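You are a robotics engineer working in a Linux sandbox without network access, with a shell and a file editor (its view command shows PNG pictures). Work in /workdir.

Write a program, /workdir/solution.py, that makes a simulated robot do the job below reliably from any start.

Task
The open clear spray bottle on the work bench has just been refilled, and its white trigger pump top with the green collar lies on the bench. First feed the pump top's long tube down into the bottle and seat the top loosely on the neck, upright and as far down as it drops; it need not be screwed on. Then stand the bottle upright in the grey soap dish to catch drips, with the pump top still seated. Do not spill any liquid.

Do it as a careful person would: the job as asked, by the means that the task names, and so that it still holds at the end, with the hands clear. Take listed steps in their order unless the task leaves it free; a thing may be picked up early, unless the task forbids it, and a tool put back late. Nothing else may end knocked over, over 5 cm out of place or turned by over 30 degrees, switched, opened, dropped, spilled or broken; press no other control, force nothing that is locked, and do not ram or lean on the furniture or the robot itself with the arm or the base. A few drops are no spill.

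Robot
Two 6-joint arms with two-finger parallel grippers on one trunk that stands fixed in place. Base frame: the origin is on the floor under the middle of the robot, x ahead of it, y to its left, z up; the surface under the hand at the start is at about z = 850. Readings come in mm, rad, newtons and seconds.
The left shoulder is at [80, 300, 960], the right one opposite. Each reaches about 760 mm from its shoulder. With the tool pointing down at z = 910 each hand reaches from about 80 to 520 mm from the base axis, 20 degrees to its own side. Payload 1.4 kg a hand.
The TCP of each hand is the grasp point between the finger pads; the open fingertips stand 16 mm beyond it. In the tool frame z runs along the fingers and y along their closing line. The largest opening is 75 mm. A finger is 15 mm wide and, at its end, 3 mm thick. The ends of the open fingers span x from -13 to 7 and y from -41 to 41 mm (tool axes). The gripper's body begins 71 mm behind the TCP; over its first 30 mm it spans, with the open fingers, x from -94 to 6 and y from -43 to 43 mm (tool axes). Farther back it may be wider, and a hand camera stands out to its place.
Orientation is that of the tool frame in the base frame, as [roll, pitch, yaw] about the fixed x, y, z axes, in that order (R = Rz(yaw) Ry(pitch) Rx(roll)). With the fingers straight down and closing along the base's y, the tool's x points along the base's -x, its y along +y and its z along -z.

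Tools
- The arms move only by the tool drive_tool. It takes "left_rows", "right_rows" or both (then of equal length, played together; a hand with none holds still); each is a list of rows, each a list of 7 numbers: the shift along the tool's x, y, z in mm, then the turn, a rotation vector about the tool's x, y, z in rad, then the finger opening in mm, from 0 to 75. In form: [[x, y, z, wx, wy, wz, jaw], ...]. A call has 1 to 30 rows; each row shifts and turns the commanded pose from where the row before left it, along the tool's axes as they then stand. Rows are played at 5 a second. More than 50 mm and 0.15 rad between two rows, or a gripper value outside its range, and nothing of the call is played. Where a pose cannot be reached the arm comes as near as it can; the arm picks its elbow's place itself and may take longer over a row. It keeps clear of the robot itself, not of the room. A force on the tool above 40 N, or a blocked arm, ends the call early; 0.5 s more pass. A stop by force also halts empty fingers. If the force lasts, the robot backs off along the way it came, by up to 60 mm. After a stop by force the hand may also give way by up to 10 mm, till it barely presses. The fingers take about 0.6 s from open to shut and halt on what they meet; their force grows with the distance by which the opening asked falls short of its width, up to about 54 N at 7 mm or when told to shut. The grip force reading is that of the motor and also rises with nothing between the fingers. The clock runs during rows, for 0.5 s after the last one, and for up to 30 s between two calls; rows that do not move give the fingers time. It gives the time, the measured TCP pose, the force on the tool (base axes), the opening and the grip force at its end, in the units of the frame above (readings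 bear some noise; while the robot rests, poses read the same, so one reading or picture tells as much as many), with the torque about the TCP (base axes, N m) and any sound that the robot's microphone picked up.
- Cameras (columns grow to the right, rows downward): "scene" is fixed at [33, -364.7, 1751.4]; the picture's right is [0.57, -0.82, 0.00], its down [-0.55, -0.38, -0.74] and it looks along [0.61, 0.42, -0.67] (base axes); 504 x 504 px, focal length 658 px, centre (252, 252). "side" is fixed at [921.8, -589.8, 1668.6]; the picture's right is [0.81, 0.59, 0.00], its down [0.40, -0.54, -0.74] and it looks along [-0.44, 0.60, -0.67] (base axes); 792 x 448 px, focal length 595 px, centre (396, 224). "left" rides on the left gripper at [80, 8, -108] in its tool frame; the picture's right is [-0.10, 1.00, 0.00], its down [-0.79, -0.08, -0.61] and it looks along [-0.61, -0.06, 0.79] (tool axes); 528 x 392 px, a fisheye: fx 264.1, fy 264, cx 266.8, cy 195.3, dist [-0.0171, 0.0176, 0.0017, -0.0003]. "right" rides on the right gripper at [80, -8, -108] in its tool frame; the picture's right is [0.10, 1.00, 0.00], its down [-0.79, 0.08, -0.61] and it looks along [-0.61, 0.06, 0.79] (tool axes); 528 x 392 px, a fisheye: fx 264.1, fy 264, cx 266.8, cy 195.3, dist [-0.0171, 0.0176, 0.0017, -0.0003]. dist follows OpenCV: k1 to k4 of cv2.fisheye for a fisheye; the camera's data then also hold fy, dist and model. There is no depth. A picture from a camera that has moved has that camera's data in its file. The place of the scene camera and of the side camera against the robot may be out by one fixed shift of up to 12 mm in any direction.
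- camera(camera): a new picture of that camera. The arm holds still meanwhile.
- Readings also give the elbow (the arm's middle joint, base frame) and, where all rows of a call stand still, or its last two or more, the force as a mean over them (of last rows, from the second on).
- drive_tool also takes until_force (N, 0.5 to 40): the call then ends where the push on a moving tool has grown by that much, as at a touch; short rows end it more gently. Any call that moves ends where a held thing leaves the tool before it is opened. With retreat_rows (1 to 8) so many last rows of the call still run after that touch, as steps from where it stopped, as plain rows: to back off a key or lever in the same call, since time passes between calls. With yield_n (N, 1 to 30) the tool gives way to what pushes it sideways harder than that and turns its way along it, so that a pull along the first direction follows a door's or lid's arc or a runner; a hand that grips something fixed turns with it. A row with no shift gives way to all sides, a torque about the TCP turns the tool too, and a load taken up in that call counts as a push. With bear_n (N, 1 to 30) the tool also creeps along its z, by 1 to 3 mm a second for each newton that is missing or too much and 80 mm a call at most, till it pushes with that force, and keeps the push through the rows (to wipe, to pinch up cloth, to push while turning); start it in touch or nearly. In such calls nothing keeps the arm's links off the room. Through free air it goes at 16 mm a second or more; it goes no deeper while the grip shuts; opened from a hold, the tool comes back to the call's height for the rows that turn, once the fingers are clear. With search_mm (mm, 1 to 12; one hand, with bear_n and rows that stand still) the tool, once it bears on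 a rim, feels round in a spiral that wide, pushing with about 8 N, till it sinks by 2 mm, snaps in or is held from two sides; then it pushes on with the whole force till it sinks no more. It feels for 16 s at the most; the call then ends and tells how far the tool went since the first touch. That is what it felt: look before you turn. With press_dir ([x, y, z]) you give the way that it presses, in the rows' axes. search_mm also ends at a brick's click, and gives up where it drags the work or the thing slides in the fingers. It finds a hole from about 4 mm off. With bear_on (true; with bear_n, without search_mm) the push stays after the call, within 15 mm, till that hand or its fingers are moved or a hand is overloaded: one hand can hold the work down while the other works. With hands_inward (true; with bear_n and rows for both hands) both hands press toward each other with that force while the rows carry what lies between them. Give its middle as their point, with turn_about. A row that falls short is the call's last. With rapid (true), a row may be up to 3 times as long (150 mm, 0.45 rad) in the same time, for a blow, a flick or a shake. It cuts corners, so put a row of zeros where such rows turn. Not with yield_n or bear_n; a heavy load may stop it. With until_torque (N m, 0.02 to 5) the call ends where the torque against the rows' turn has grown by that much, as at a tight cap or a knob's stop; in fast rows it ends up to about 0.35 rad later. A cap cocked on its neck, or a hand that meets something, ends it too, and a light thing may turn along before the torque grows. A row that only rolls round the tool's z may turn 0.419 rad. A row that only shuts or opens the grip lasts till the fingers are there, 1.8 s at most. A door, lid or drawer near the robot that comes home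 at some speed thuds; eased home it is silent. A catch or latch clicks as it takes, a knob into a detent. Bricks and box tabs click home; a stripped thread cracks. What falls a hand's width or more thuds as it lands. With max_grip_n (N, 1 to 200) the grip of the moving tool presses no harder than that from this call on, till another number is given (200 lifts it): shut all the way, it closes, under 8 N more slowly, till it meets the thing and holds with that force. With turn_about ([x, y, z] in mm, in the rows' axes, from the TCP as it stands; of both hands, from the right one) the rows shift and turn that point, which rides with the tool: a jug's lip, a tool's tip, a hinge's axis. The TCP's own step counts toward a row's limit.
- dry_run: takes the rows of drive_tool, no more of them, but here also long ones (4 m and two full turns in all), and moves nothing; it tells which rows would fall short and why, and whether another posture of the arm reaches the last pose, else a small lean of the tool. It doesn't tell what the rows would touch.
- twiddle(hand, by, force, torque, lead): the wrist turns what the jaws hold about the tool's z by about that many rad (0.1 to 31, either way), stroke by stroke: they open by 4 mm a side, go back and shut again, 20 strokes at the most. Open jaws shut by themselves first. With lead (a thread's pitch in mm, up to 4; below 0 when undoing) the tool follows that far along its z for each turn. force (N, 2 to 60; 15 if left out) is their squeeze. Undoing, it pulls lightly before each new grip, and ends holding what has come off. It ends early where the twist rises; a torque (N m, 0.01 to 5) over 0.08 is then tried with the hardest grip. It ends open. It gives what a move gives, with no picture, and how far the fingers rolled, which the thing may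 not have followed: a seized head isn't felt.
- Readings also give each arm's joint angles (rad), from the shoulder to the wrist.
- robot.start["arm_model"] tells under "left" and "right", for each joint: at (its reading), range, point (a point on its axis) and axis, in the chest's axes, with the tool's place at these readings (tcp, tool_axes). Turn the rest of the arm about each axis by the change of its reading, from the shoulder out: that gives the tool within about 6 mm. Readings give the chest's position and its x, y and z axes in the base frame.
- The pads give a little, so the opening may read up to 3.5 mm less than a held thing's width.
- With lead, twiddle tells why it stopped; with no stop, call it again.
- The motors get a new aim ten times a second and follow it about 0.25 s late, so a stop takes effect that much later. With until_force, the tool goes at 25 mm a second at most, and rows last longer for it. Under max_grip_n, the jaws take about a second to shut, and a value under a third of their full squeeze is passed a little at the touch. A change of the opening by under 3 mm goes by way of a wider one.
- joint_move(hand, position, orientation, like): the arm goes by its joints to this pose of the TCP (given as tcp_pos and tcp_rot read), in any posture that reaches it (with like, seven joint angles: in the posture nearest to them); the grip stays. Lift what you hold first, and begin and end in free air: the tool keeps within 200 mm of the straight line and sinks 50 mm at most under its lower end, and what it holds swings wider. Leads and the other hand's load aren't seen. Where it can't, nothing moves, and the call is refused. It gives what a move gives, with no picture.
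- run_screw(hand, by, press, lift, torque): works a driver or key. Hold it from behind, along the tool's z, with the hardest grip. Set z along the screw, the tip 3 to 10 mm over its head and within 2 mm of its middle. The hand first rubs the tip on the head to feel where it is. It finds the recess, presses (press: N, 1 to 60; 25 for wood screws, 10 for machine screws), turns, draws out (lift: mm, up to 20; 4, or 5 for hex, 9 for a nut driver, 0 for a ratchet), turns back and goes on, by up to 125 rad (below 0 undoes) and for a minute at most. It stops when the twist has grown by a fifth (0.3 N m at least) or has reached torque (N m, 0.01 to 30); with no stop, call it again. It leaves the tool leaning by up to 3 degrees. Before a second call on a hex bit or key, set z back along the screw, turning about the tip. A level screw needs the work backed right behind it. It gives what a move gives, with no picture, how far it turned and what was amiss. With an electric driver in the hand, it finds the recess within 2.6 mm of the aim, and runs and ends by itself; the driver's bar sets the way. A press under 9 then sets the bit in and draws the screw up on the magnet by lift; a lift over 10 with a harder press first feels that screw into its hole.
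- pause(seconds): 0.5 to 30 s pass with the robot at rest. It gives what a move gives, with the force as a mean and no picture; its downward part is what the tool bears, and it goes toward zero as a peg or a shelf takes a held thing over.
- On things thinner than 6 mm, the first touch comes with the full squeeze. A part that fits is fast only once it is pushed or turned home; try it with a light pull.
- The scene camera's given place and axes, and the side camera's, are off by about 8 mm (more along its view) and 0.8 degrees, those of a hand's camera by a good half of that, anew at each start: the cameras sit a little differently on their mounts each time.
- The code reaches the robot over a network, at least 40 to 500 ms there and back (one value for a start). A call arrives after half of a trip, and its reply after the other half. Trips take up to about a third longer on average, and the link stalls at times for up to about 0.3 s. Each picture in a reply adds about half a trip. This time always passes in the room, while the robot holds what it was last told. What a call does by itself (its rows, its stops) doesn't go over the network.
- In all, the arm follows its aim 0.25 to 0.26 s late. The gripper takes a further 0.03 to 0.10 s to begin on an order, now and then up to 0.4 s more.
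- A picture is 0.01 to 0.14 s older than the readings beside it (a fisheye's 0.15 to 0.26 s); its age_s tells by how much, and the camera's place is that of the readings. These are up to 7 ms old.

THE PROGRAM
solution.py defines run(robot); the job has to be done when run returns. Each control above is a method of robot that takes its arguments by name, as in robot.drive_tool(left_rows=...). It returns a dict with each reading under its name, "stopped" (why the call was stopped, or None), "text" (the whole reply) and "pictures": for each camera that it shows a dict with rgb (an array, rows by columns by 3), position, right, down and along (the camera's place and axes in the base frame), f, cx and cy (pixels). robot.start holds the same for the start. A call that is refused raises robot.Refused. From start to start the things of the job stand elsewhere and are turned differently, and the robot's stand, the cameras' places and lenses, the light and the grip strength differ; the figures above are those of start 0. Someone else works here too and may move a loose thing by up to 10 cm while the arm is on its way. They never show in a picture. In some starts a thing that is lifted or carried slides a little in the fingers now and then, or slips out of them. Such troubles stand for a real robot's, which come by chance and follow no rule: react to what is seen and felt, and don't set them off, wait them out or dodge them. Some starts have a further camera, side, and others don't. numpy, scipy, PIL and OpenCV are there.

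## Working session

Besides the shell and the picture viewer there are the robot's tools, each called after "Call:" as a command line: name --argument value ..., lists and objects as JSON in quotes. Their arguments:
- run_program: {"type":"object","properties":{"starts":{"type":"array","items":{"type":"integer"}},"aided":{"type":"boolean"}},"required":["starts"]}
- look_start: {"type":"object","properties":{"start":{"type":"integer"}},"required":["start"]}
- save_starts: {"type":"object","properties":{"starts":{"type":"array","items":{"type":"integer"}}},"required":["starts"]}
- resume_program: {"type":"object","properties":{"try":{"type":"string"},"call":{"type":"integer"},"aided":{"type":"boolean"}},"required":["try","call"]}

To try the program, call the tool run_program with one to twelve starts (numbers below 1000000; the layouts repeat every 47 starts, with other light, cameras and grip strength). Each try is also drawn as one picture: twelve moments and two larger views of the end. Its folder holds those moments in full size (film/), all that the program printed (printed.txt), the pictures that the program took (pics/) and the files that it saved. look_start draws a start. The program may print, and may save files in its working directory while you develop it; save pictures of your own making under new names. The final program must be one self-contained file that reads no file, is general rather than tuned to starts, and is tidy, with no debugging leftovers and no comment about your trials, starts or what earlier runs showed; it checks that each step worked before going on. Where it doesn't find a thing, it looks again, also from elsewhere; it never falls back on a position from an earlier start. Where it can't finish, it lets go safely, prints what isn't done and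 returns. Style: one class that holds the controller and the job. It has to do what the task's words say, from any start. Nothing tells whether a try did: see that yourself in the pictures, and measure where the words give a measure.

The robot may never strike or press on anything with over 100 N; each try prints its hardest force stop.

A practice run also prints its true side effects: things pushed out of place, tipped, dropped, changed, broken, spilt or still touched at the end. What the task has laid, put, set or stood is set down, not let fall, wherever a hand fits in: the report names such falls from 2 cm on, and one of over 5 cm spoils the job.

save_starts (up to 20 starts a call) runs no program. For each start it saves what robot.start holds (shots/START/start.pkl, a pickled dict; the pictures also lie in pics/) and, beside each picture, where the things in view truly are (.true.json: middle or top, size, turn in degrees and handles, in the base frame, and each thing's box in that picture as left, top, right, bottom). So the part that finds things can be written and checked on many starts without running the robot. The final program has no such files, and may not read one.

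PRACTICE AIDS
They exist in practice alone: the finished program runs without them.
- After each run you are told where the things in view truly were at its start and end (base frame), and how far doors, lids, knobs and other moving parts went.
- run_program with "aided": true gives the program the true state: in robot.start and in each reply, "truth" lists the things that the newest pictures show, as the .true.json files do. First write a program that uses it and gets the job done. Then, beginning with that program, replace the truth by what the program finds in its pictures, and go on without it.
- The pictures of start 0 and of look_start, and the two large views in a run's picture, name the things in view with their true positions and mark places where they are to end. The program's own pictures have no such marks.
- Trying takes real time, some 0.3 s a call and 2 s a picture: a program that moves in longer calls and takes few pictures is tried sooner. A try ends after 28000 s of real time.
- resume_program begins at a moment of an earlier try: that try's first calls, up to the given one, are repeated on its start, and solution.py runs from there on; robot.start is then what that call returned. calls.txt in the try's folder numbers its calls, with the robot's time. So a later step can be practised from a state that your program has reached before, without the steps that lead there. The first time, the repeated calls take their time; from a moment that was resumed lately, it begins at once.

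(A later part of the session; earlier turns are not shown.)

```bash
cd /workdir/dev; cat parts/40_plan.py; cat parts/49_run.py devwrap.py mk.sh
```

```text
    # ---------------------------------------------------------------- planning

    def tube_depth(self):
        """How far the tube is down the bottle; negative if it is not in the neck."""
        top = inv(self.where["bottle"]) @ self.where["top"]
        depth = RIM - self.placed(top, TUBE_TIP * UP)[2]
        return depth if norm(self.placed(top, (TUBE_TIP + depth) * UP) - RIM * UP) < 20 else -1

    def top_is_seated(self):
        return self.tube_depth() > FULL_DEPTH - 8 and self.tilt_of(self.where["top"]) < 9

    def cargo(self, thing):
        """What moves when a thing is carried."""
        return ["bottle", "top"] if thing == "bottle" and self.tube_depth() > 0 else [thing]

    def effort(self, hand, poses, obstacles, opening=None):
        """A cost for each pose that grows as reach or room runs out.

        It is infinite without either, or with one finger under the other, which could not let go.
        """
        slack, cost = self.slack(hand, poses), np.full(poses.shape[:-2], np.inf)
        reached = (slack > (0 if hand == self.holder else 0.08)) & (abs(poses[..., 2, 1]) < 0.6)
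        room, height = self.clearance(hand, poses[reached], obstacles, opening)
        cost[reached] = np.where((room > 3) & (height > 0), 2 * np.maximum(25 - room, 0), np.inf)
        return cost + 100 * np.maximum(0.3 - slack, 0)

    def grips(self, hand, thing, pose):
        """The tool poses, in a thing's frame, at which a hand can take it, and their costs."""
        if thing == "top":
            spin, pitch, flip, depth = self.combinations(
                (0, 12, -12, 24, -24, 82, -82, 90, -90, 98, -98), range(-24, 25, 8), (0, 180), (10, 0, -3))
            grips = self.backed(self.aimed(np.zeros(3), spin, pitch, flip), -depth)
            costs = np.minimum(abs(spin), 40) + abs(pitch) / 2 + flip / 10 + 2 * (10 - depth)
            costs[np.where(abs(spin) > 45, depth > 0, abs(pitch - 4) > 12)] = np.inf
        else:
            heading, pitch = self.combinations(range(0, 360, 6), (0, 10, -10, 20))
            grips, costs = self.backed(self.aimed(WAIST * UP, heading, pitch), -6), abs(pitch - 5) / 2
            if "top" in self.cargo(thing):
                head = self.balls("top", pose @ inv(self.where[thing]) @ self.where["top"])[:6]
                for opening in (WIDTH[thing], OPEN):
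                    costs += self.effort(hand, pose @ grips, head, opening) / 2
        tools = pose @ grips
        tools = np.array([tools, self.raised(tools, 30), self.backed(tools, STANDOFF)])
        costs += self.effort(hand, tools, self.obstacles(self.cargo(thing)), OPENING[thing]).mean(0)
        return grips[costs < np.inf], costs[costs < np.inf]

    def ways(self, thing, courses, start=None):
        """For each course, a series of poses of a thing: the cost and the best hand and grip."""
        obstacles = self.obstacles(self.cargo(thing))
        tables, choices = [np.full((len(courses), 1), np.inf)], [(None, None)]
        for hand in [self.holder] if self.held and start is None else SIDE:
            if self.held and start is None:
                grips, costs = inv(self.holds[thing])[None], 0
            else:
                grips, costs = self.grips(hand, thing, self.where[thing] if start is None else start)
            tools = courses[:, None] @ grips[:, None]
            tools = np.concatenate([tools, self.backed(tools[:, :, -1:], STANDOFF)], 2)
            tables.append(costs + self.effort(hand, tools, obstacles, OPENING[thing]).mean(2))
            choices += [(hand, grip) for grip in grips]
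        table = np.hstack(tables)
        return table.min(1), [choices[index] for index in table.argmin(1)]

    @staticmethod
    def cheapest(thing, costs, choices, goals):
        """The plan with the least cost; None if there is no possible one."""
        if np.isfinite(costs).any():
            return Plan(thing, *choices[costs.argmin()], goals[costs.argmin()], costs.min())
        return None

    def feeding(self, heading, away, lean, depth):
        """Poses of the top with its tube so deep in the neck. At first it leans toward the arm."""
        lean = lean * np.interp(depth, (25, 80, 140, 190), (1, 0.6, 0.3, 0))
        axes = self.turned("z", away) @ self.turned("y", -lean) @ self.turned("z", heading - away)
        below_rim = np.interp(depth, (4, 25), (0, 12))
        along = depth - below_rim + TUBE_TIP
        bend = np.interp(along, *np.transpose(RINGS["tube"])[[0, 4]])
        through = self.raised(self.shifted(axes, self.placed(self.where["bottle"], RIM * UP)), -below_rim)
        return through @ self.shifted(np.eye(4), -np.stack([bend, 0 * bend, along], -1))

    def bottle_bearings(self):
        return [self.bearing(hand, self.where["bottle"]) for hand in SIDE]

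    def plan_feeding(self):
        """How to put the top on the bottle; the goal is a heading, a direction and a lean."""
        styles = self.combinations(range(0, 360, 8), self.bottle_bearings(), (0, 5, 9, 13))
        costs, choices = self.ways("top", self.feeding(*styles[..., None], [-HOVER, 80, 140, 210]))
        return self.cheapest("top", costs + styles[2] / 2, choices, styles.T)

    def unhandiness(self, thing, poses):
        """A cost for resting poses of a thing that are far from either arm or close to others."""
        balls = self.balls(thing, poses)
        room = self.gaps(balls, self.obstacles(self.cargo(thing))).min(-1)
        reach = np.max([norm((poses[..., :3, 3] - self.arm_root(hand))[..., :2], axis=-1)
                        for hand in SIDE], axis=0)
        unsafe = (room < 15) | (balls[..., 0].min(-1) < self.bench_edge + 45)
        return np.maximum(reach - 540, 0) / 2 + np.maximum(70 - room, 0) + 1000 * unsafe

    def free_spots(self, thing):
        """The poses in which a thing can safely rest on the bench and their costs, handiest first."""
        if thing == "bottle":
            rests = self.turned("z", np.arange(0, 360, 15))
        else:
            rests = np.concatenate([self.aimed(height * UP, np.arange(0, 360, 15), pitch, roll)
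                                    for height, pitch, roll in TOP_RESTS])
        places = self.combinations(np.arange(max(self.bench_edge + 70, 470), self.bench_edge + 330, 30),
                                   range(-300, 301, 30), [BENCH]).T
        poses = self.shifted(rests, places[:, None]).reshape(-1, 4, 4)
        distances = norm((poses - self.where[thing])[:, :2, 3], axis=1)
        costs = self.unhandiness(thing, poses) + distances / 10
        best = costs.argsort()[:(costs < 1000).sum()]
        return poses[best], costs[best]

    def landings(self, poses):
        return self.raised(poses[:, None], [40, 0])

    def dish_goals(self):
        return self.raised(self.where["dish"], DISH_FLOOR) @ self.turned("z", [0, 180])

    def plan_into_dish(self):
        goals = self.dish_goals()
        return self.cheapest("bottle", *self.ways("bottle", self.landings(goals)), goals)

    def plan_shifting(self, thing):
        """How to put a thing on a handier spot, from which one grip takes it to its goal."""
        spots, unhandy = (values[:220 if thing == "bottle" else 650] for values in self.free_spots(thing))
        costs, choices = self.ways(thing, self.landings(spots))
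        away, turn = self.combinations(self.bottle_bearings(), (0, 90, -90))
        goals = self.dish_goals() if thing == "bottle" else self.feeding(away + turn, away, 13, -HOVER)
        onward = [self.ways(thing, self.landings(spots), goal)[0] for goal in goals]
        return self.cheapest(thing, costs + unhandy + np.min(onward, 0, initial=200), choices, spots)

    def regrips(self, turn):
        """Grips that lead from the present one back to the first, so many rad apart."""
        hold = self.holds[self.held]
        return inv([hold] + self.line(hold, inv(self.grip), 140 * turn, turn))

    def plan_regrip(self):
        """Where to rest the top so that the hand has room to take it anew."""
        (spots, costs), grips = self.free_spots("top"), self.regrips(0.4)
        tools = np.concatenate([spots[:, None] @ grips, self.raised(spots[:, None], 50) @ grips[[0, -1]]], 1)
        costs = costs / 4 + self.effort(self.holder, tools, self.obstacles(), OPENING["top"]).mean(1)
        return self.cheapest("top", costs, [(self.holder, self.grip)] * len(spots), spots)

    def plan_next(self):
        """What to pick up next. Things are shifted only where the job's next step needs it."""
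        if self.top_is_seated():
            return self.plan_into_dish() or self.plan_shifting("bottle")
        gain = (self.unhandiness("bottle", self.where["bottle"])
                - self.free_spots("bottle")[1].min(initial=1000))
        first, second = ("bottle", "top") if gain > 20 else ("top", "bottle")
        feeding = self.plan_feeding()
        if feeding and (feeding.cost < 55 or first == "top" or self.tube_depth() > 0):
            return feeding
        return self.plan_shifting(first) or feeding or self.plan_shifting(second)


def run(robot):
    SprayBottleJob(robot).run()


import pickle as _pickle, traceback as _tb
np.set_printoptions(suppress=True, linewidth=200, precision=1)
class Proxy:
    def __init__(s, r):
        s._r = r; s.start = r.start; s.Refused = r.Refused; s.log = []; s.t = {}; s.f = open('dbg.txt', 'w'); s._up('start', {}, r.start)
    def _up(s, n, k, o):
        s.fresh = {a['name']: a for a in o.get('truth') or []}; s.t.update(s.fresh)
        s.log.append((n, k, {**o, 'pictures': None, 'truth': {n: a for n, a in s.fresh.items() if 'spray' in n or n in ('trigger', 'soap dish')}}))
    def note(s, *a): print(len(s.log) - 1, *a, file=s.f, flush=True)
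    def __getattr__(s, n):
        def f(**k):
            o = getattr(s._r, n)(**k); s._up(n, k, o)
            ex = [l for l in o['text'].split('\n') if not l.startswith(('left_', 'right_', 'chest', 'clock', 'right joints', 'left joints', 'taken')) and 'stops so far' not in l]
            if ex or o.get('stopped'): s.note('   !!', o.get('stopped'), ex)
            return o
        return f
    def true(s, thing):
        J = SprayBottleJob; t = s.fresh
        n = {'bottle': 'spray bottle', 'neck': 'spray bottle', 'dish': 'soap dish'}.get(thing)
        if n:
            a = s.t.get(n)
            return a and J.frame(a['centre'][:2] + [a['foot_top_z'][0]], (0, 0, np.radians(a['yaw'])))
        if not all(k in t for k in ('spray nozzle', 'trigger', 'spray head')): return None
        x = np.array(t['spray nozzle']['axis']); y = np.array(t['trigger']['axis'])
        loc = np.array([[0, 0, 0], [40.6, 0, 120.3], [29.9, 0, 112.2], [47.6, 0, 120.3]])
        w = np.array([t['spray head']['centre'], t['spray nozzle']['pivot'], t['trigger']['pivot'], t['spray nozzle']['centre']])
        R = Rotation.align_vectors(np.vstack([w - w.mean(0), 100 * x, 100 * y]), np.vstack([loc - loc.mean(0), [100, 0, 0], [0, 100, 0]]))[0]
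        return J.frame(w.mean(0) + R.apply([0, 0, 79.5] - loc.mean(0)), R.as_rotvec())
class Dev(SprayBottleJob):
    def __init__(s, r): super().__init__(r); s.fits = []; s.views = {}; s.ctx = []
    def look(s, hand):
        v = super().look(hand); v['i'] = len(s.robot.log) - 1; v['true'] = {t: s.robot.true(t) for t in ('bottle', 'dish', 'top')}; s.views[v['i']] = {**v, 'rgb': cv2.imencode('.png', v['rgb'])[1]}; return v
    def e(s, thing, T=None, G=None):
        T = s.where.get(thing) if T is None else T; G = s.robot.true(thing) if G is None else G
        if T is None or G is None: return '?'
        r = np.degrees(s.turn_of(inv(G) @ T)) if thing in ('top', 'cap', 'collar') else [(s.heading_of(T[:3, 0]) - s.heading_of(G[:3, 0]) + 90) % 180 - 90]
        return 'err ' + ' '.join('%.1f' % x for x in (T - G)[:3, 3]) + ' / ' + ' '.join('%.0f' % x for x in r)
    def fit(s, shape, views, start, spread):
        T, q = super().fit(shape, views, start, spread); s.fits.append((s.ctx[-1], shape, [v['i'] for v in views], start, spread, T, q)); return T, q
    def tip(s, V):
        t = [v['true']['top'] for v in V if v['true']['top'] is not None]; b = V[-1]['true']['bottle']
        if s.held != 'top' or not t or b is None: return ''
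        p = s.placed(t[-1], (6, 0, -217)) - b[:3, 3] - RIM * UP
        return 'tip %s' % p if norm(p) < 50 else ''
    def rel(s):
        b, t, d = (s.robot.true(k) for k in ('bottle', 'top', 'dish'))
        if b is None: return ''
        return 'TRUE bottle %s tilt %s' % (b[:3, 3], s.robot.t['spray bottle']['tilt']) + ('' if t is None else ' top-b %s tilt %.0f' % ((t - b)[:3, 3], s.tilt_of(t))) + (' in dish %s %.0f' % ((inv(d) @ b)[:3, 3], s.heading_of((inv(d) @ b)[:3, 0])) if d is not None and s.apart(d, b)[0] < 90 else '')
def _wrap(name, show):
    base = getattr(SprayBottleJob, name)
    def f(s, *a, **k):
        s.ctx.append(name); n = len(s.fits); o = 'FAILED'
        try: o = base(s, *a, **k); return o
        finally:
            s.ctx.pop()
            try: t = show(s, o, *a)
            except Exception as e: t = repr(e)
            if t is not None: s.robot.note(name + ('!FAILED' if isinstance(o, str) else ''), t, *(['q', *['%.2f' % f[-1] for f in s.fits[n:][:14]]] if name in _Q else []))
    f.__name__ = name; setattr(Dev, name, f)
_Q = ('locate', 'locate_top', 'confirm', 'check_hold')
_h = lambda s: '%s %s' % (s.holds[s.held][:3, 3], np.degrees(s.turn_of(s.turned('y', 90) @ s.holds[s.held]))) if s.held else ''
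for _n, _s in dict(
    calibrate=lambda s, o, v: (o, {h: np.degrees(s.joint_error[h]) for h in SIDE}), map_clutter=lambda s, o, v: (s.bench_edge, len(s.clutter)),
    locate=lambda s, o, t, v: f'{t} {o} {s.where[t][:3, 3]} {s.e(t)}', locate_top=lambda s, o, v: f'{o} {s.where["top"][:3, 3]} {s.e("top")} depth {s.tube_depth():.1f}',
    confirm=lambda s, o, t, v, r=True: f'{t} {s.e(t)} moved {s.apart(s.fits[-1][3], s.fits[-1 if isinstance(o, str) or not r else -2][5])[0]:.1f}', check_hold=lambda s, o, v: f'{_h(s)} {s.e(s.held)} {s.tip(v)}',
    sight_neck=lambda s, o: f'{o} est {(s.where["top"] - s.where["bottle"])[:3, 3]} {s.rel()}', pick=lambda s, o, p: f'{p.thing} {p.hand} gap {s.gap(p.hand)} {_h(s)} {s.e(p.thing)}',
    release=lambda s, o: s.rel(), lower=lambda s, o, g: f'{s.where[s.held][2, 3] - g[2, 3]:.1f} {s.rel()}', seat_collar=lambda s, o, *g: f'{s.tube_depth():.1f} {s.rel()}',
    plan_feeding=lambda s, o, *a: o and f'{o.hand} {o.goal}', lift=lambda s, o, h: f'{h} {s.e(s.held)}', carry_bottle=lambda s, o, *w: f'{s.e("bottle")} {s.rel()}',
    settle=lambda s, o, h, g, *a: '%s %.1f' % ((s.pose(h) - g)[:3, 3], np.degrees(s.apart(s.pose(h), g)[1])) if s.apart(s.pose(h), g)[0] > (a[0] if a else 2) else None,
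    advance=lambda s, o: f'{o} t={s.reading["clock"]}', recover=lambda s, o, g: g).items(): _wrap(_n, _s)
def run(robot):
    r = Proxy(robot); j = Dev(r)
    try: globals().get('experiment', Dev.run)(j)
    except Exception: r.note(_tb.format_exc()); raise
    finally:
        _pickle.dump(dict(log=r.log, fits=j.fits, views=j.views,
                          state={k: getattr(j, k) for k in ('joint_error', 'base_error', 'mount_error', 'unblocked', 'where', 'clutter', 'bench_edge')}), open('dev.pkl', 'wb'))
#!/bin/bash
cd /workdir/dev
if [ "$1" = final ]; then cat parts/* > ../solution.py; else cat parts/* devwrap.py > ../solution.py; fi
python3 -c "import ast;ast.parse(open('/workdir/solution.py').read())"; wc -l ../solution.py
```

```bash
cd /workdir/dev; cat parts/45_job.py
```

```text
    # ----------------------------------------------------------- looking round

    def tour(self, looks):
        """Both hands go through these looks and take a picture at each."""
        views = []
        for look in looks:
            goals = {hand: self.joints_for(hand, self.mirrored_look(hand, look)) for hand in SIDE}
            self.drive({hand: self.commands(hand, self.arc(hand, self.read_joints(hand), goal, 47))
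                        for hand, goal in goals.items()})
            views += self.look_with_both()
        return views

    def look_with_both(self):
        return [self.look(hand) for hand in SIDE]

    def park(self, hand):
        if hand != self.holder:
            self.jaw[hand] = OPEN
            self.travel(hand, self.mirrored_look(hand, SURVEY_LOOKS[-1]))

    def watch(self, hand, target, elevation, distance, heading=None, coming=()):
        """Aim a camera at a pose from about there, clear of the other hand's coming poses.

        After each setback it looks from another side.
        """
        if heading is None:
            heading = self.bearing(hand, target) - 15 * SIDE[hand]
        heading += (0, 30, -25)[self.setbacks % 3] * SIDE[hand]
        turn, rise, farther, nod = self.combinations(
            range(-80, 81, 10), range(-24, 17, 8), (1, 1.15, 1.35, 1.6, 2), (0, 8, -8))
        sight = self.aimed(target[:3, 3], heading + turn, elevation + rise)
        eyes = self.backed(sight, distance * farther)[:, :3, 3]
        poses = self.eye_pose(hand, eyes, heading + turn, elevation + rise + nod + 20)
        other_arm = self.arm_balls(OTHER[hand], np.array([self.pose(OTHER[hand]), *coming]))
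        costs = self.effort(hand, poses, np.vstack([self.obstacles(), *other_arm]) + [0, 0, 0, 20])
        costs += abs(turn) / 3 + abs(rise) + 50 * farther + abs(nod)
        beam = np.insert(np.linspace(self.backed(sight, 90)[:, :3, 3], eyes, 10), 3, 20, axis=-1)
        costs += 40 * (self.gaps(beam, np.vstack([self.obstacles(), other_arm[-1]])).min(0) < 0)
        if costs.min() < np.inf:
            self.travel(hand, poses[costs.argmin()])
        else:
            self.park(hand)

    def prepare(self):
        """Raise the hands, calibrate them and find the bench's edge."""
        self.drive({hand: self.line(pose, self.shifted(pose, (-40, 0, 100)), 40, 0.1)
                    for hand, pose in self.command.items()}, rest=0)
        views = self.tour(CALIBRATION_LOOKS + SURVEY_LOOKS)
        if self.calibrate(views) < 100:
            views = self.tour(FURTHER_LOOKS) + views
            self.calibrate(views)
        self.find_bench_edge(views)

    def locate_top(self, views):
        """Find the top on the bench, or else on the bottle."""
        found = self.search("top", views, (self.bench_edge, -650, BENCH + 15), (900, 550, BENCH + 80))
        if not any(match > CLEAR_MATCH for _, match in found):
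            seat = self.where["bottle"] @ self.frame(SEATED * UP)
            for hand in SIDE:
                self.watch(hand, seat, 8, 290)
            close = self.look_with_both()
            heading, height = self.combinations(range(0, 360, 45), (0, 16))
            for guess in self.raised(seat @ self.turned("z", heading), height):
                pose, match = self.fit("cap", close, guess, (4, 4, 6, 4, 4, 20))
                found.append((pose, match + 0.1))
        return self.note("top", found)

    def survey(self):
        """Find the bottle, the dish, the top and the clutter, if need be from further places."""
        views = []
        for looks in (SURVEY_LOOKS, FURTHER_LOOKS):
            for hand in SIDE:
                self.park(hand)
            views += self.tour(looks)
            if self.locate("bottle", views) and self.locate("dish", views) and self.locate_top(views):
                return self.map_clutter(views)
        raise RuntimeError("the bottle, the dish and the top are not all to be seen")

    def relocate_bottle(self):
        """Find the bottle anew while the top is held: roughly with the free hand, then with both."""
        views, watcher = [], OTHER[self.holder]
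        for hand, turn in ((watcher, -30), (watcher, 20), (self.holder, 10)):
            middle = self.raised(self.where["bottle"], 100)
            self.watch(hand, middle, 36, 380, self.bearing(hand, middle) + turn * SIDE[hand])
            views.append(self.look(hand))
            if len(views) > 1 and not self.locate("bottle", views):
                raise RuntimeError("the bottle is not to be seen")

    # ----------------------------------------------------------------- the job

    def opening_for(self, thing, hold):
        """Held from its side, the top leaves room for a finger only close to the collar."""
        return 43.0 if thing == "top" and abs(hold[1, 0]) > 0.7 else OPENING[thing]

    def pick(self, plan):
        """Close in on a thing, checking that it stays where it is, and grip it."""
        thing, hand, grip = plan[:3]
        standoff = self.backed(self.where[thing] @ grip, STANDOFF)
        middle = self.raised(self.where[thing], 110 * (thing == "bottle"))
        self.watch(OTHER[hand], middle, 30, 380, coming=[standoff, self.where[thing] @ grip])
        self.jaw[hand] = self.opening_for(thing, inv(grip))
        self.travel(hand, standoff)
        self.way_out = {hand: [standoff]}
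        for distance in (35, 0, 0):
            self.confirm(thing, self.look_with_both())
            self.settle(hand, self.backed(self.where[thing] @ grip, distance), 1.5, step=12)
        if self.apart(self.pose(hand), self.where[thing] @ grip)[0] > 6:
            raise RuntimeError(f"the fingers do not get round the {thing}")
        self.taken_from = self.where[thing]
        self.grasp(thing, hand, grip)

    def grasp(self, thing, hand, grip):
        self.set_jaw(hand, 0)
        self.way_out, self.held, self.holder, self.grip = {}, thing, hand, grip
        self.holds = {part: inv(self.pose(hand)) @ self.where[part] for part in self.cargo(thing)}
        if self.grip_has_changed():
            self.release()
            raise RuntimeError(f"the fingers did not close on the {thing}")

    def loosen(self, opening):
        hand = self.holder
        self.bear(hand, 0)
        self.way_out, self.holder, self.held, self.holds = {}, None, None, {}
        self.set_jaw(hand, opening)

    def release(self):
        """Open the holding hand and draw it back."""
        hand = self.holder
        self.loosen(self.opening_for(self.held, self.holds[self.held]))
        self.slide(hand, self.backed(self.pose(hand), STANDOFF), step=14)

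    def regrip(self):
        """Take a resting thing as at first. The fingers stay so close that it cannot topple."""
        thing, hand, tools = self.held, self.holder, self.where[self.held] @ self.regrips(0.07)
        self.loosen(WIDTH[thing] + 8)
        self.way_out = {hand: [self.backed(tools[-1], STANDOFF)]}
        self.slide(hand, *tools)
        self.settle(hand, tools[-1], 1.5)
        self.grasp(thing, hand, self.grip)

    def lift(self, height):
        """Take the held thing's weight and raise it until its origin is so high over the bench."""
        hand, missing = self.holder, BENCH + height - self.where[self.held][2, 3]
        self.bear(hand, sum(WEIGHT[thing] for thing in self.holds))
        if missing > 0:
            self.settle(hand, self.raised(self.pose(hand), missing), 4, step=12)

    def holding(self, pose):
        """The tool pose that gives the held thing this pose."""
        return pose @ inv(self.holds[self.held])

    def lower(self, goal):
        """Set the held thing down; returns whether it came down all the way."""
        hand = self.holder
        self.settle(hand, self.holding(self.raised(goal, 16)), step=10)
        self.way_out = {hand: [self.raised(self.pose(hand), 10)]}
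        self.slide(hand, self.holding(self.raised(goal, -5)), step=5)
        return self.where[self.held][2, 3] < goal[2, 3] + 8

    def ground(self):
        """Lower the held thing straight down until it rests on whatever is under it."""
        lowest = (self.balls(self.held, self.where[self.held]) @ [0, 0, 1, -1]).min()
        self.slide(self.holder, self.raised(self.pose(self.holder), BENCH - 4 - lowest), step=5)

    def seat_collar(self, heading, low_side):
        """Hook the tilted collar over the rim on one side, slide it on and right it."""
        hand = self.holder

        def tool_at(aside, height, tilt):
            edge = (self.turned("z", low_side) @ self.frame((aside, 0, height))
                    @ self.turned("y", tilt) @ self.turned("z", heading - low_side))
            rim = self.placed(self.where["bottle"], RIM * UP)
            return self.holding(self.shifted(edge, rim) @ self.frame(-COLLAR_EDGE * UP))

        for _ in range(3):
            self.settle(hand, tool_at(4, 9, 7), 1.5, step=6)
            if norm(self.sight_neck()) < 1.2:
                break
        self.slide(hand, tool_at(4, -3, 7), step=3)
        self.slide(hand, tool_at(-6, -6, 7), step=1.5)
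        self.slide(hand, tool_at(-1, -12, 2), tool_at(0, -22, 0), step=3)

    def seat_top(self, heading):
        """Try to seat the collar from either end of the bottle's long axis, along which it tips least."""
        hand, watcher = self.holder, OTHER[self.holder]
        along = heading + (self.heading_of(self.where["bottle"][:3, 0]) - heading + 90) % 180 - 90
        for _ in range(3):
            self.watch(watcher, self.raised(self.where["bottle"], RIM), -12, 220,
                       self.heading_of(self.pose(hand)[:3, 2]) - 80 * SIDE[watcher],
                       [self.raised(self.pose(hand), self.tube_depth() - FULL_DEPTH)])
            self.check_hold(self.look_with_both())
            for low_side in (along, along + 180):
                self.seat_collar(heading, low_side)
                if self.top_is_seated():
                    return
                self.lift(RIM - COLLAR_EDGE + 10)
            self.setbacks += 1

    def feed_tube(self, plan):
        """Lead the tube down through the neck while the other hand watches."""
        hand, watcher = self.holder, OTHER[self.holder]

        def tool_at(depth):
            return self.holding(self.feeding(*plan.goal, depth))

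        def advance_to(depth):
            depths = np.append(np.arange(max(self.tube_depth(), -HOVER) + 12, depth - 3, 12), depth)
            self.way_out = {hand: tool_at(np.linspace(depths[0] - 12, -HOVER, 15))}
            self.slide(hand, *tool_at(depths))
            if self.apart(self.pose(hand), tool_at(depth))[0] > 12:
                raise RuntimeError("the tube does not go down")
            self.settle(hand, tool_at(depth))

        self.park(watcher)
        self.travel(hand, tool_at(-HOVER))
        self.watch(watcher, self.raised(self.where["bottle"], RIM), 14, 340,
                   coming=tool_at([80, FULL_DEPTH, -HOVER]))
        for depth in (-15, -8, 25, 90, 180):
            views = self.look_with_both()
            self.confirm("bottle", [view for view in views if view["hand"] == watcher], depth == -15)
            self.check_hold(views)
            turn = self.tilt_of(inv(self.holds["top"]) @ inv(plan.grip))
            if turn > 6 and np.isinf(self.ways("top", self.feeding(*plan.goal, [[depth, 210]]))[0]):
                raise RuntimeError("the top has turned too far in the fingers")
            if depth <= 25:
                self.settle(hand, tool_at(min(depth, -8)), 1.2)
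            elif self.tube_depth() < 0:
                raise RuntimeError("the tube is not in the neck")
            if depth > 0:
                advance_to(depth)

    def place_top(self):
        """Put the held top on the bottle, or lay it down handier if this grip does not allow that."""
        self.lift(110)
        self.check_hold(self.look_with_both())
        plan = self.plan_feeding()
        if not plan:
            return self.put_aside()
        if self.tube_depth() < 150:
            self.feed_tube(plan)
        self.seat_top(plan.goal[0])
        return self.release()

    def low_way(self, goal):
        """Poses that bring the held bottle over a goal, just high enough to pass what is there."""
        start = self.where["bottle"]
        way = np.array([start] + self.line(start, goal, 16, 0.06))
        way = self.raised(way[:, None], BENCH + CARRY_HEIGHTS - way[:, None, 2, 3])
        room, _ = self.clearance(self.holder, self.holding(self.raised(way, -15)), self.obstacles())
        if not (room > 0).any(1).all():
            raise RuntimeError("the bottle has no clear way")
        return way[np.arange(len(way)), ndimage.maximum_filter1d((room > 0).argmax(1), 5)]

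    def carry_bottle(self, goal, to_dish=False):
        """Bring the held bottle over a goal, with checks at each stage; returns the last pictures."""
        hand, way = self.holder, self.low_way(goal)
        self.watch(OTHER[hand], self.raised(goal, 60), 32, 360, coming=self.holding(way))
        for stage in np.split(way, 1 + np.flatnonzero(abs(np.diff(way[:, 2, 3])) > 1)) + [way[-1:]]:
            self.lift(stage[0, 2, 3] - BENCH)
            views = self.look_with_both()
            self.check_hold(views)
            if to_dish and any(map(self.shows_dish, views)):
                self.confirm("dish", views)
            self.slide(hand, *self.holding(stage))
        return views

    def place_bottle(self):
        """Stand the held bottle in the dish, or on a handier spot if it is not ready for that."""
        plan = self.top_is_seated() and self.plan_into_dish()
        if not plan:
            return self.put_aside()
        in_dish = inv(self.where["dish"]) @ plan.goal
        self.confirm("dish", self.carry_bottle(plan.goal, to_dish=True))
        goal = self.where["dish"] @ in_dish
        self.settle(self.holder, self.holding(self.raised(goal, 28)), 3)
        if not self.lower(goal):
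            raise RuntimeError("the bottle does not come down in the dish")
        return self.release()

    def put_aside(self):
        """Leave the held thing on a handier spot of the bench, or else where it came from.

        A top that has slipped is only rested there and taken anew.
        """
        anew = self.held == "top" and self.has_slipped() and self.tube_depth() < 150
        plan = self.plan_regrip() if anew else self.plan_shifting(self.held)
        self.put_down(plan.goal if plan else self.taken_from)
        if anew:
            self.regrip()
            self.lift(110)
        else:
            self.release()

    def put_down(self, goal):
        """Set the held thing down; a top with its tube deep in the bottle stays there."""
        if self.held == "bottle":
            self.carry_bottle(goal)
            self.lower(goal)
        elif self.tube_depth() < 150:
            self.park(OTHER[self.holder])
            self.lift(RIM - TUBE_TIP + HOVER if self.tube_depth() > 0 else 110)
            self.travel(self.holder, self.holding(self.raised(goal, 50)))
            self.lower(goal)

    def bottle_is_in_dish(self):
        bottle = inv(self.where["dish"]) @ self.where["bottle"]
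        return (norm(bottle[:2, 3]) < 18 and bottle[2, 3] < DISH_FLOOR + 8
                and self.tilt_of(bottle) < 4)

    def advance(self):
        """Move one thing. Returns True if a survey shows that nothing is left to do."""
        if self.held == "top" and self.tube_depth() < 0:
            self.relocate_bottle()
        elif not self.held:
            self.survey()
            if self.top_is_seated() and self.bottle_is_in_dish():
                return True
            plan = self.plan_next()
            if not plan:
                raise RuntimeError("neither hand can take what is needed next")
            self.pick(plan)
        if self.held == "top":
            self.place_top()
        else:
            self.place_bottle()
        return False

    def recover(self, give_up_hold):
        """After a failed step, back out. A bottle that has slid is taken anew where it is."""
        if self.held and (self.gap(self.holder) < 15 or self.held == "top" and self.tube_depth() > 195):
            self.release()
        if self.held == "bottle" and self.has_slipped():
            self.ground()
            return self.regrip()
        way_out, self.way_out = self.way_out, {}
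        for hand, poses in way_out.items():
            self.slide(hand, *poses)
        if self.held == "bottle":
            self.put_down(self.taken_from)
            self.release()
        elif self.held and give_up_hold:
            self.put_aside()
        return None

    def attempt(self, step, *arguments):
        """A step's result, or None after telling why it failed."""
        try:
            return step(*arguments)
        except (RuntimeError, self.robot.Refused) as trouble:
            print(f"{step.__name__}: {trouble}")
            return None

    def work(self):
        """Go on until the job is seen to be done, or until it keeps failing."""
        self.prepare()
        failures = 0
        for _ in range(16):
            done = self.attempt(self.advance)
            if done:
                return True
            failures = failures + 1 if done is None else 0
            if failures:
                self.setbacks += 1
                self.attempt(self.recover, failures >= 2)
            if failures >= 5:
                break
        return False

    def run(self):
        if not self.attempt(self.work):
            print("Not done: the bottle is not seen standing in the dish with its top seated.")
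        if self.held:
            self.attempt(self.ground)
            self.attempt(self.release)
        for hand in SIDE:
            self.attempt(self.park, hand)
```

```bash
cd /workdir; cut -c1-200 runs/024_start36/dbg.txt | head -150; cat runs/024_start36/printed.txt | sort | uniq -c
```

```text
31 calibrate (np.int64(1504), {'left': array([ 0. ,  0.3,  0.1,  1.8,  0.1, -0.2]), 'right': array([-0.1, -0. ,  0.1,  3. ,  0.4, -0.8])})
42 locate bottle True [ 572.3 -135.   847.6] err 0.3 2.0 -2.4 / 2 q 0.64 0.77 0.78 0.69
42 locate dish True [697.9 114.7 849.2] err -2.1 1.7 -0.8 / -1 q 0.39 0.86 0.86 0.86
42 locate_top True [ 500.4 -180.5  896. ] err 2.1 0.6 -2.1 / -1 0 34 depth -1.0 q 0.71 0.44
42 map_clutter (np.float64(315.0), 246)
42 plan_feeding right [16.  17.9  5. ]
46 confirm top err 1.3 -0.4 -0.7 / -0 1 32 moved 3.0 q 0.77 0.76
49 confirm top err 1.3 -0.6 0.2 / 0 0 29 moved 1.2 q 0.76 0.75
52 confirm top err 1.7 -0.4 0.3 / -0 1 27 moved 0.9 q 0.74 0.75
55 pick top right gap 32.7 [  0.1  -0.4 -10.6] [ 0.1 -0.1  0.1] err 0.8 1.5 0.4 / -4 2 21
57 lift 110 err 0.9 0.3 1.4 / -3 3 21
59 check_hold [ -0.4   0.7 -10.4] [ 2.3 -0.2 -2.7] ?  q 0.66
59 plan_feeding right [16.  17.9  5. ]
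65 confirm bottle err -0.7 0.6 -2.2 / 2 moved 3.9 q 0.70 0.70
65 check_hold [-0.9  0.2 -8.8] [ 3.2 -2.5 -7.5] ?  q 0.59 0.49 0.59 0.40 0.49 0.34 0.41 0.32 0.29 0.40 0.31 0.40 0.31
70 confirm bottle err -0.7 0.6 -2.2 / 2 moved 3.1 q 0.70
70 check_hold [-1.9 -0.  -7.7] [  3.1  -2.  -10.1] ?  q 0.65
74 confirm bottle err -0.7 0.6 -2.2 / 2 moved 2.9 q 0.68
74 check_hold [-1.8  0.2 -7.9] [  3.1  -2.2 -12.3] err 4.3 -3.8 0.5 / 0 0 9 tip [ 0.5 -1.   6.1] q 0.64
78 settle [ 0.7 -0.2  0.9] 0.2
81 confirm bottle err -0.7 0.6 -2.2 / 2 moved 2.9 q 0.69
81 check_hold [-1.  -0.3 -7.7] [  3.   -1.4 -12.3] err 4.4 -2.4 -0.1 / 0 1 9 tip [  3.2  -1.6 -27.9] q 0.68
85 confirm bottle err -0.7 0.6 -2.2 / 2 moved 2.3 q 0.71
85 check_hold [-1.  -0.4 -8. ] [  3.   -0.9 -12.5] err 4.6 -2.5 -0.8 / -0 1 9  q 0.64
89 check_hold [-1.3 -0.2 -8.4] [  3.   -0.8 -13.6] err 4.1 -1.5 -0.6 / -0 1 8  q 0.63
93 sight_neck [0.4 0.6 0. ] est [  5.4   3.2 258.9] TRUE bottle [ 572. -137.  850.] tilt 0 top-b [  1.8   4.7 257. ] tilt 6
96 seat_collar 220.2 TRUE bottle [ 571. -138.  850.] tilt 1 top-b [ -1.6   1.8 233.5] tilt 1
99 release TRUE bottle [ 573. -138.  850.] tilt 0 top-b [  0.3  -0.4 233.1] tilt 0
99 advance False t=130.4
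110 locate bottle True [ 573.4 -136.6  847.3] err 0.4 1.4 -2.7 / 3 q 0.82
110 locate dish True [699.4 114.5 848.5] err -0.6 1.5 -1.5 / -3 q 0.87
114 locate_top True [ 574.3 -138.3 1081. ] err 1.0 0.1 -2.0 / 1 1 -2 depth 221.3 q 0.66 0.65 0.62 0.62 0.63 0.62 0.72 0.70 0.67 0.66 0.62 0.62 0.63 0.63
114 map_clutter (np.float64(315.0), 233)
118 confirm bottle err 1.0 1.6 -2.1 / 1 moved 2.3 q 0.75 0.74
122 confirm bottle err 0.7 0.7 -1.6 / -0 moved 3.0 q 0.66 0.65
126 confirm bottle err 1.2 1.0 -1.2 / 0 moved 1.9 q 0.59 0.58
127 pick bottle left gap 43.0 [168.5   1.2 -37.2] [ 6.6  8.5 72.2] err 1.2 2.0 -1.2 / 0
130    !! None ['left hand out of reach, approached as far as the arm can: row 1 (row 1: the arm would meet the other arm; short by 15.0 mm and 0.017 rad)']
132    !! None ['left hand out of reach, approached as far as the arm can: row 1 (row 1: the arm would meet the other arm; short by 14.0 mm and 0.0 rad)']
133    !! None ['left hand out of reach, approached as far as the arm can: row 1 (row 1: the arm would meet the other arm; short by 13.0 mm and 0.0 rad)']
134    !! None ['left hand out of reach, approached as far as the arm can: row 1 (row 1: the arm would meet the other arm; short by 14.0 mm and 0.0 rad)']
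134 settle [ -0.1  -0.1 -16. ] 0.1
134 lift 15.0 err 1.3 1.1 0.7 / 0
136 check_hold [170.5   1.6 -37.4] [ 6.6  8.1 70.5] err 1.5 1.5 -1.3 / -2  q 0.55 0.55 0.41 0.16
137    !! None ['left hand out of reach, approached as far as the arm can: row 1 (row 1: the arm would meet the other arm; short by 20.0 mm and 0.035 rad)']
139    !! None ['left hand out of reach, approached as far as the arm can: row 1 (row 1: the arm would meet the other arm; short by 8.0 mm and 0.0 rad)']
140    !! None ['left hand out of reach, approached as far as the arm can: row 1 (row 1: the arm would meet the other arm; short by 8.0 mm and 0.0 rad)']
141    !! None ['left hand out of reach, approached as far as the arm can: row 1 (row 1: the arm would meet the other arm; short by 9.0 mm and 0.0 rad)']
142    !! None ['left hand out of reach, approached as far as the arm can: row 1 (row 1: the arm would meet the other arm; short by 9.0 mm and 0.0 rad)']
142 settle [  0.    0.  -42.3] 0.0
142 lift 42.0 err 1.5 1.4 -1.2 / -1
144 check_hold [167.4   1.8 -38.2] [ 6.8  8.3 70.5] err 0.3 1.8 1.6 / -2  q 0.55 0.55 0.37 0.19
145    !! None ['left hand out of reach, approached as far as the arm can: row 1 (row 1: the arm would meet the other arm; short by 6.0 mm and 0.0 rad)']
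147    !! None ['left hand out of reach, approached as far as the arm can: row 1 (row 1: the arm would meet the other arm; short by 8.0 mm and 0.0 rad)']
148    !! None ['left hand out of reach, approached as far as the arm can: row 1 (row 1: the arm would meet the other arm; short by 8.0 mm and 0.0 rad)']
149    !! None ['left hand out of reach, approached as far as the arm can: row 1 (row 1: the arm would meet the other arm; short by 8.0 mm and 0.0 rad)']
150    !! None ['left hand out of reach, approached as far as the arm can: row 1 (row 1: the arm would meet the other arm; short by 8.0 mm and 0.0 rad)']
150 settle [  0.    0.1 -39.3] 0.1
150 lift 42.0 err 0.3 1.9 1.7 / -2
152 check_hold [166.6   1.7 -38.8] [ 6.9  8.4 70.3] err -0.5 1.9 2.5 / -2  q 0.54 0.54 0.42 0.15
153    !! None ['left hand out of reach, approached as far as the arm can: row 1 (row 1: the arm would meet the other arm; short by 4.0 mm and 0.0 rad)']
153 carry_bottle err -0.5 1.9 2.5 / -2 TRUE bottle [ 574. -139.  851.] tilt 0 top-b [ -0.2   0.3 233.3] tilt 0
153 confirm!FAILED dish err -0.6 1.5 -1.5 / -3 moved 0.0 q 0.00
153 advance!FAILED FAILED t=194.0
159 lift 15.0 err 0.3 2.5 3.0 / -2
161 check_hold [168.2   0.6 -38.6] [ 6.8  8.3 71.3] err 0.6 1.4 1.4 / -1  q 0.57 0.56 0.56 0.30
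163 lift 15.0 err -0.1 0.8 1.4 / -1
165 check_hold [170.6   0.8 -37.9] [ 7.   8.4 72.1] err 1.0 0.9 -0.9 / -0  q 0.54 0.54 0.39 0.26
166 carry_bottle err 0.4 1.8 -0.5 / -0 TRUE bottle [ 573. -138.  860.] tilt 1
170 settle [ 0.1  0.1 -2. ] 0.1
171 lower 2.9 TRUE bottle [ 573. -138.  853.] tilt 1
174 release TRUE bottle [ 572. -138.  850.] tilt 0
174 recover False
185 locate bottle True [ 573.2 -136.   847.2] err 1.2 2.0 -2.8 / 3 q 0.81
185 locate dish True [700.6 115.1 847.8] err 0.6 2.1 -2.2 / -1 q 0.87
189 locate_top True [ 574.7 -137.3 1081. ] err 1.9 0.9 -2.0 / -0 2 -1 depth 221.2 q 0.62 0.62 0.61 0.61 0.63 0.62 0.70 0.69 0.62 0.62 0.61 0.61 0.63 0.62
189 map_clutter (np.float64(315.0), 254)
193 confirm bottle err 1.0 2.0 -2.3 / 1 moved 2.5 q 0.68 0.68
197 confirm bottle err 0.8 1.4 -1.7 / 1 moved 2.7 q 0.62 0.62
200 confirm bottle err 1.3 1.6 -1.3 / 1 moved 1.7 q 0.62 0.60
201 pick bottle left gap 44.2 [168.5   1.  -35.6] [ 7.6  8.  83.6] err 1.3 2.6 -1.3 / 1
204    !! None ['left hand out of reach, approached as far as the arm can: row 1 (row 1: the arm would meet the other arm; short by 15.0 mm and 0.017 rad)']
206    !! None ['left hand out of reach, approached as far as the arm can: row 1 (row 1: the arm would meet the other arm; short by 14.0 mm and 0.0 rad)']
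208    !! None ['left hand out of reach, approached as far as the arm can: row 1 (row 1: the arm would meet the other arm; short by 14.0 mm and 0.0 rad)']
210    !! None ['left hand out of reach, approached as far as the arm can: row 1 (row 1: the arm would meet the other arm; short by 14.0 mm and 0.0 rad)']
211 settle [ -0.7  -1.  -15.9] 0.3
211 lift 15.0 err 1.5 0.8 0.5 / 1
213 check_hold [167.1   0.9 -36.3] [ 7.4  7.5 82.3] err 0.6 0.9 1.7 / -1  q 0.63
214    !! None ['left hand out of reach, approached as far as the arm can: row 1 (row 1: the arm would meet the other arm; short by 20.0 mm and 0.035 rad)']
217    !! None ['left hand out of reach, approached as far as the arm can: row 1 (row 1: the arm would meet the other arm; short by 8.0 mm and 0.0 rad)']
219    !! None ['left hand out of reach, approached as far as the arm can: row 1 (row 1: the arm would meet the other arm; short by 8.0 mm and 0.0 rad)']
221    !! None ['left hand out of reach, approached as far as the arm can: row 1 (row 1: the arm would meet the other arm; short by 8.0 mm and 0.0 rad)']
223    !! None ['left hand out of reach, approached as far as the arm can: row 1 (row 1: the arm would meet the other arm; short by 8.0 mm and 0.0 rad)']
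224 settle [  0.  -0. -39.] 0.1
224 lift 42.0 err 0.9 0.8 2.0 / -1
226 check_hold [166.9   1.3 -37. ] [ 7.6  7.6 81.5] err 0.4 1.3 2.1 / -2  q 0.63
228 lift 42.0 err 2.2 -0.1 0.3 / -1
230 check_hold [166.5   1.5 -36.2] [ 6.7  7.4 80.8] err 2.8 0.1 0.9 / -1  q 0.66
231 carry_bottle err 0.9 -1.4 -0.2 / -2 TRUE bottle [701. 116. 899.] tilt 1 top-b [ -1.    0.6 233.8] tilt 1 in dish [ 3.1 -0.7 49. ] 1
231 confirm dish err 2.0 2.9 -2.2 / -1 moved 4.3 q 0.81 0.80
235 lower 2.1 TRUE bottle [704. 114. 859.] tilt 1 top-b [ -1.4   0.9 233.7] tilt 1 in dish [ 1.3 -3.9  9. ] 0
238 release TRUE bottle [705. 113. 859.] tilt 0 top-b [  0.7   0.6 233.9] tilt 0 in dish [ 0.4 -5.   9. ] 0
238 advance False t=299.4
249 locate bottle True [702.8 114.9 856.2] err -2.2 1.9 -2.8 / 3 q 0.85
249 locate dish True [703.5 116.9 848.4] err 3.5 3.9 -1.6 / 0 q 0.68
253 locate_top True [ 705.   113.8 1090.7] ? depth 220.2 q 0.70 0.63 0.64 0.64 0.64 0.61 0.73 0.73 0.69 0.63 0.64 0.64 0.64 0.61
253 map_clutter (np.float64(315.0), 251)
253 advance True t=320.4
      1 advance: the dish is not seen where it was
     14 renew_command: it found no way there; nothing moved
```

```bash
cd /workdir/dev; cat t22.py; cat base.py | head -40; grep -l "would meet" ../runs/*/dbg.txt; grep -h "out of reach" ../runs/02[1-4]*/dbg.txt | sed 's/[0-9.]\+/N/g' | sort | uniq -c
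```

```text
from lib import *
import sys
S=build('1','2','3','4')
p=glob.glob(f'/workdir/runs/{sys.argv[1]}/*.pkl')[0]; D=pickle.load(open(p,'rb')); L=D['log'] if isinstance(D,dict) else D
h=sys.argv[4] if len(sys.argv)>4 else 'right'
for i in range(int(sys.argv[2]),int(sys.argv[3])):
    n,k,o=L[i]; t=o.get('truth') or {}
    if isinstance(t,list): t={a['name']:a for a in t}
    if h+'_tcp_pos' not in o: continue
    b=t.get('spray bottle',{}); s=t.get('spray head',{})
    print(i,o['clock'],len(k.get(h+'_rows',[])),o[h+'_tcp_pos'],o[h+'_finger_gap'],o[h+'_grip_force'],'F',o[h+'_force'],'B',b.get('centre'),b.get('tilt'),'T',s.get('centre'),s.get('tilt'))
import pickle, time
import numpy as np, cv2
from scipy.spatial.transform import Rotation as Rot

BENCH = 850.0
SIDE = {'left': 1.0, 'right': -1.0}

def aim(heading, pitch, roll=0.0):
    """Tool axes for fingers that point along a heading, pitched down and rolled (degrees)."""
    return Rot.from_euler('ZYZ', [heading, 90 + pitch, roll], degrees=True).as_matrix()

def ik(hand, p, R):
    w = np.asarray(p) + R @ [-44.0, 0, -166.4] - [60, 300 * SIDE[hand], 960]
    az = np.arctan2(w[1], w[0])
    A = Rot.from_euler('z', -az).as_matrix() @ R
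    yaw = np.arcsin(np.clip(A[1, 2], -1, 1))
    lean = np.arctan2(A[0, 2], A[2, 2])
    if lean < -1: lean += 2*np.pi
    roll = np.arctan2(A[1, 0], A[1, 1])
    r, z = np.hypot(w[0], w[1]) - 20 - 74 * np.sin(lean), w[2] - 74 * np.cos(lean)
    d = np.hypot(r, z)
    c = (d * d - 264.0**2 - 252.3**2) / (2 * 264.0 * 252.3)
    if abs(c) > 1: return None
    bend = np.arccos(c)
    q2 = np.arctan2(r, z) - np.arctan2(252.3 * np.sin(bend), 264 + 252.3 * c)
    q3 = bend + 0.2401
    return np.array([az, q2, q3, lean - q2 - q3, yaw, roll])
LO = np.array([-2.5, -1.536, 0.24, -1.536, -1.536, -2.059]); HI = np.array([2.5, 2.059, 3.054, 1.536, 1.536, 2.059])
def margin(hand, p, R):
    q = ik(hand, p, R)
    return -1 if q is None else float(np.minimum(q - LO, HI - q).min())

class Dev:
    def __init__(s, robot):
        s.r = robot; s.last = robot.start; s.log = [('start', {}, robot.start)]
        s.cmd = {h: s.pose(h) for h in SIDE}; s.jaw = {h: 75.0 for h in SIDE}
    def pose(s, h):
        return np.array(s.last[h + '_tcp_pos'], float), Rot.from_euler('xyz', s.last[h + '_tcp_rot']).as_matrix()
    def call(s, name, **k):
        o = getattr(s.r, name)(**k)
../runs/024_start26/dbg.txt
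../runs/024_start36/dbg.txt
     29 N    !! None ['left hand out of reach, approached as far as the arm can: row N (row N: the arm would meet the other arm; short by N mm and N rad)']
```

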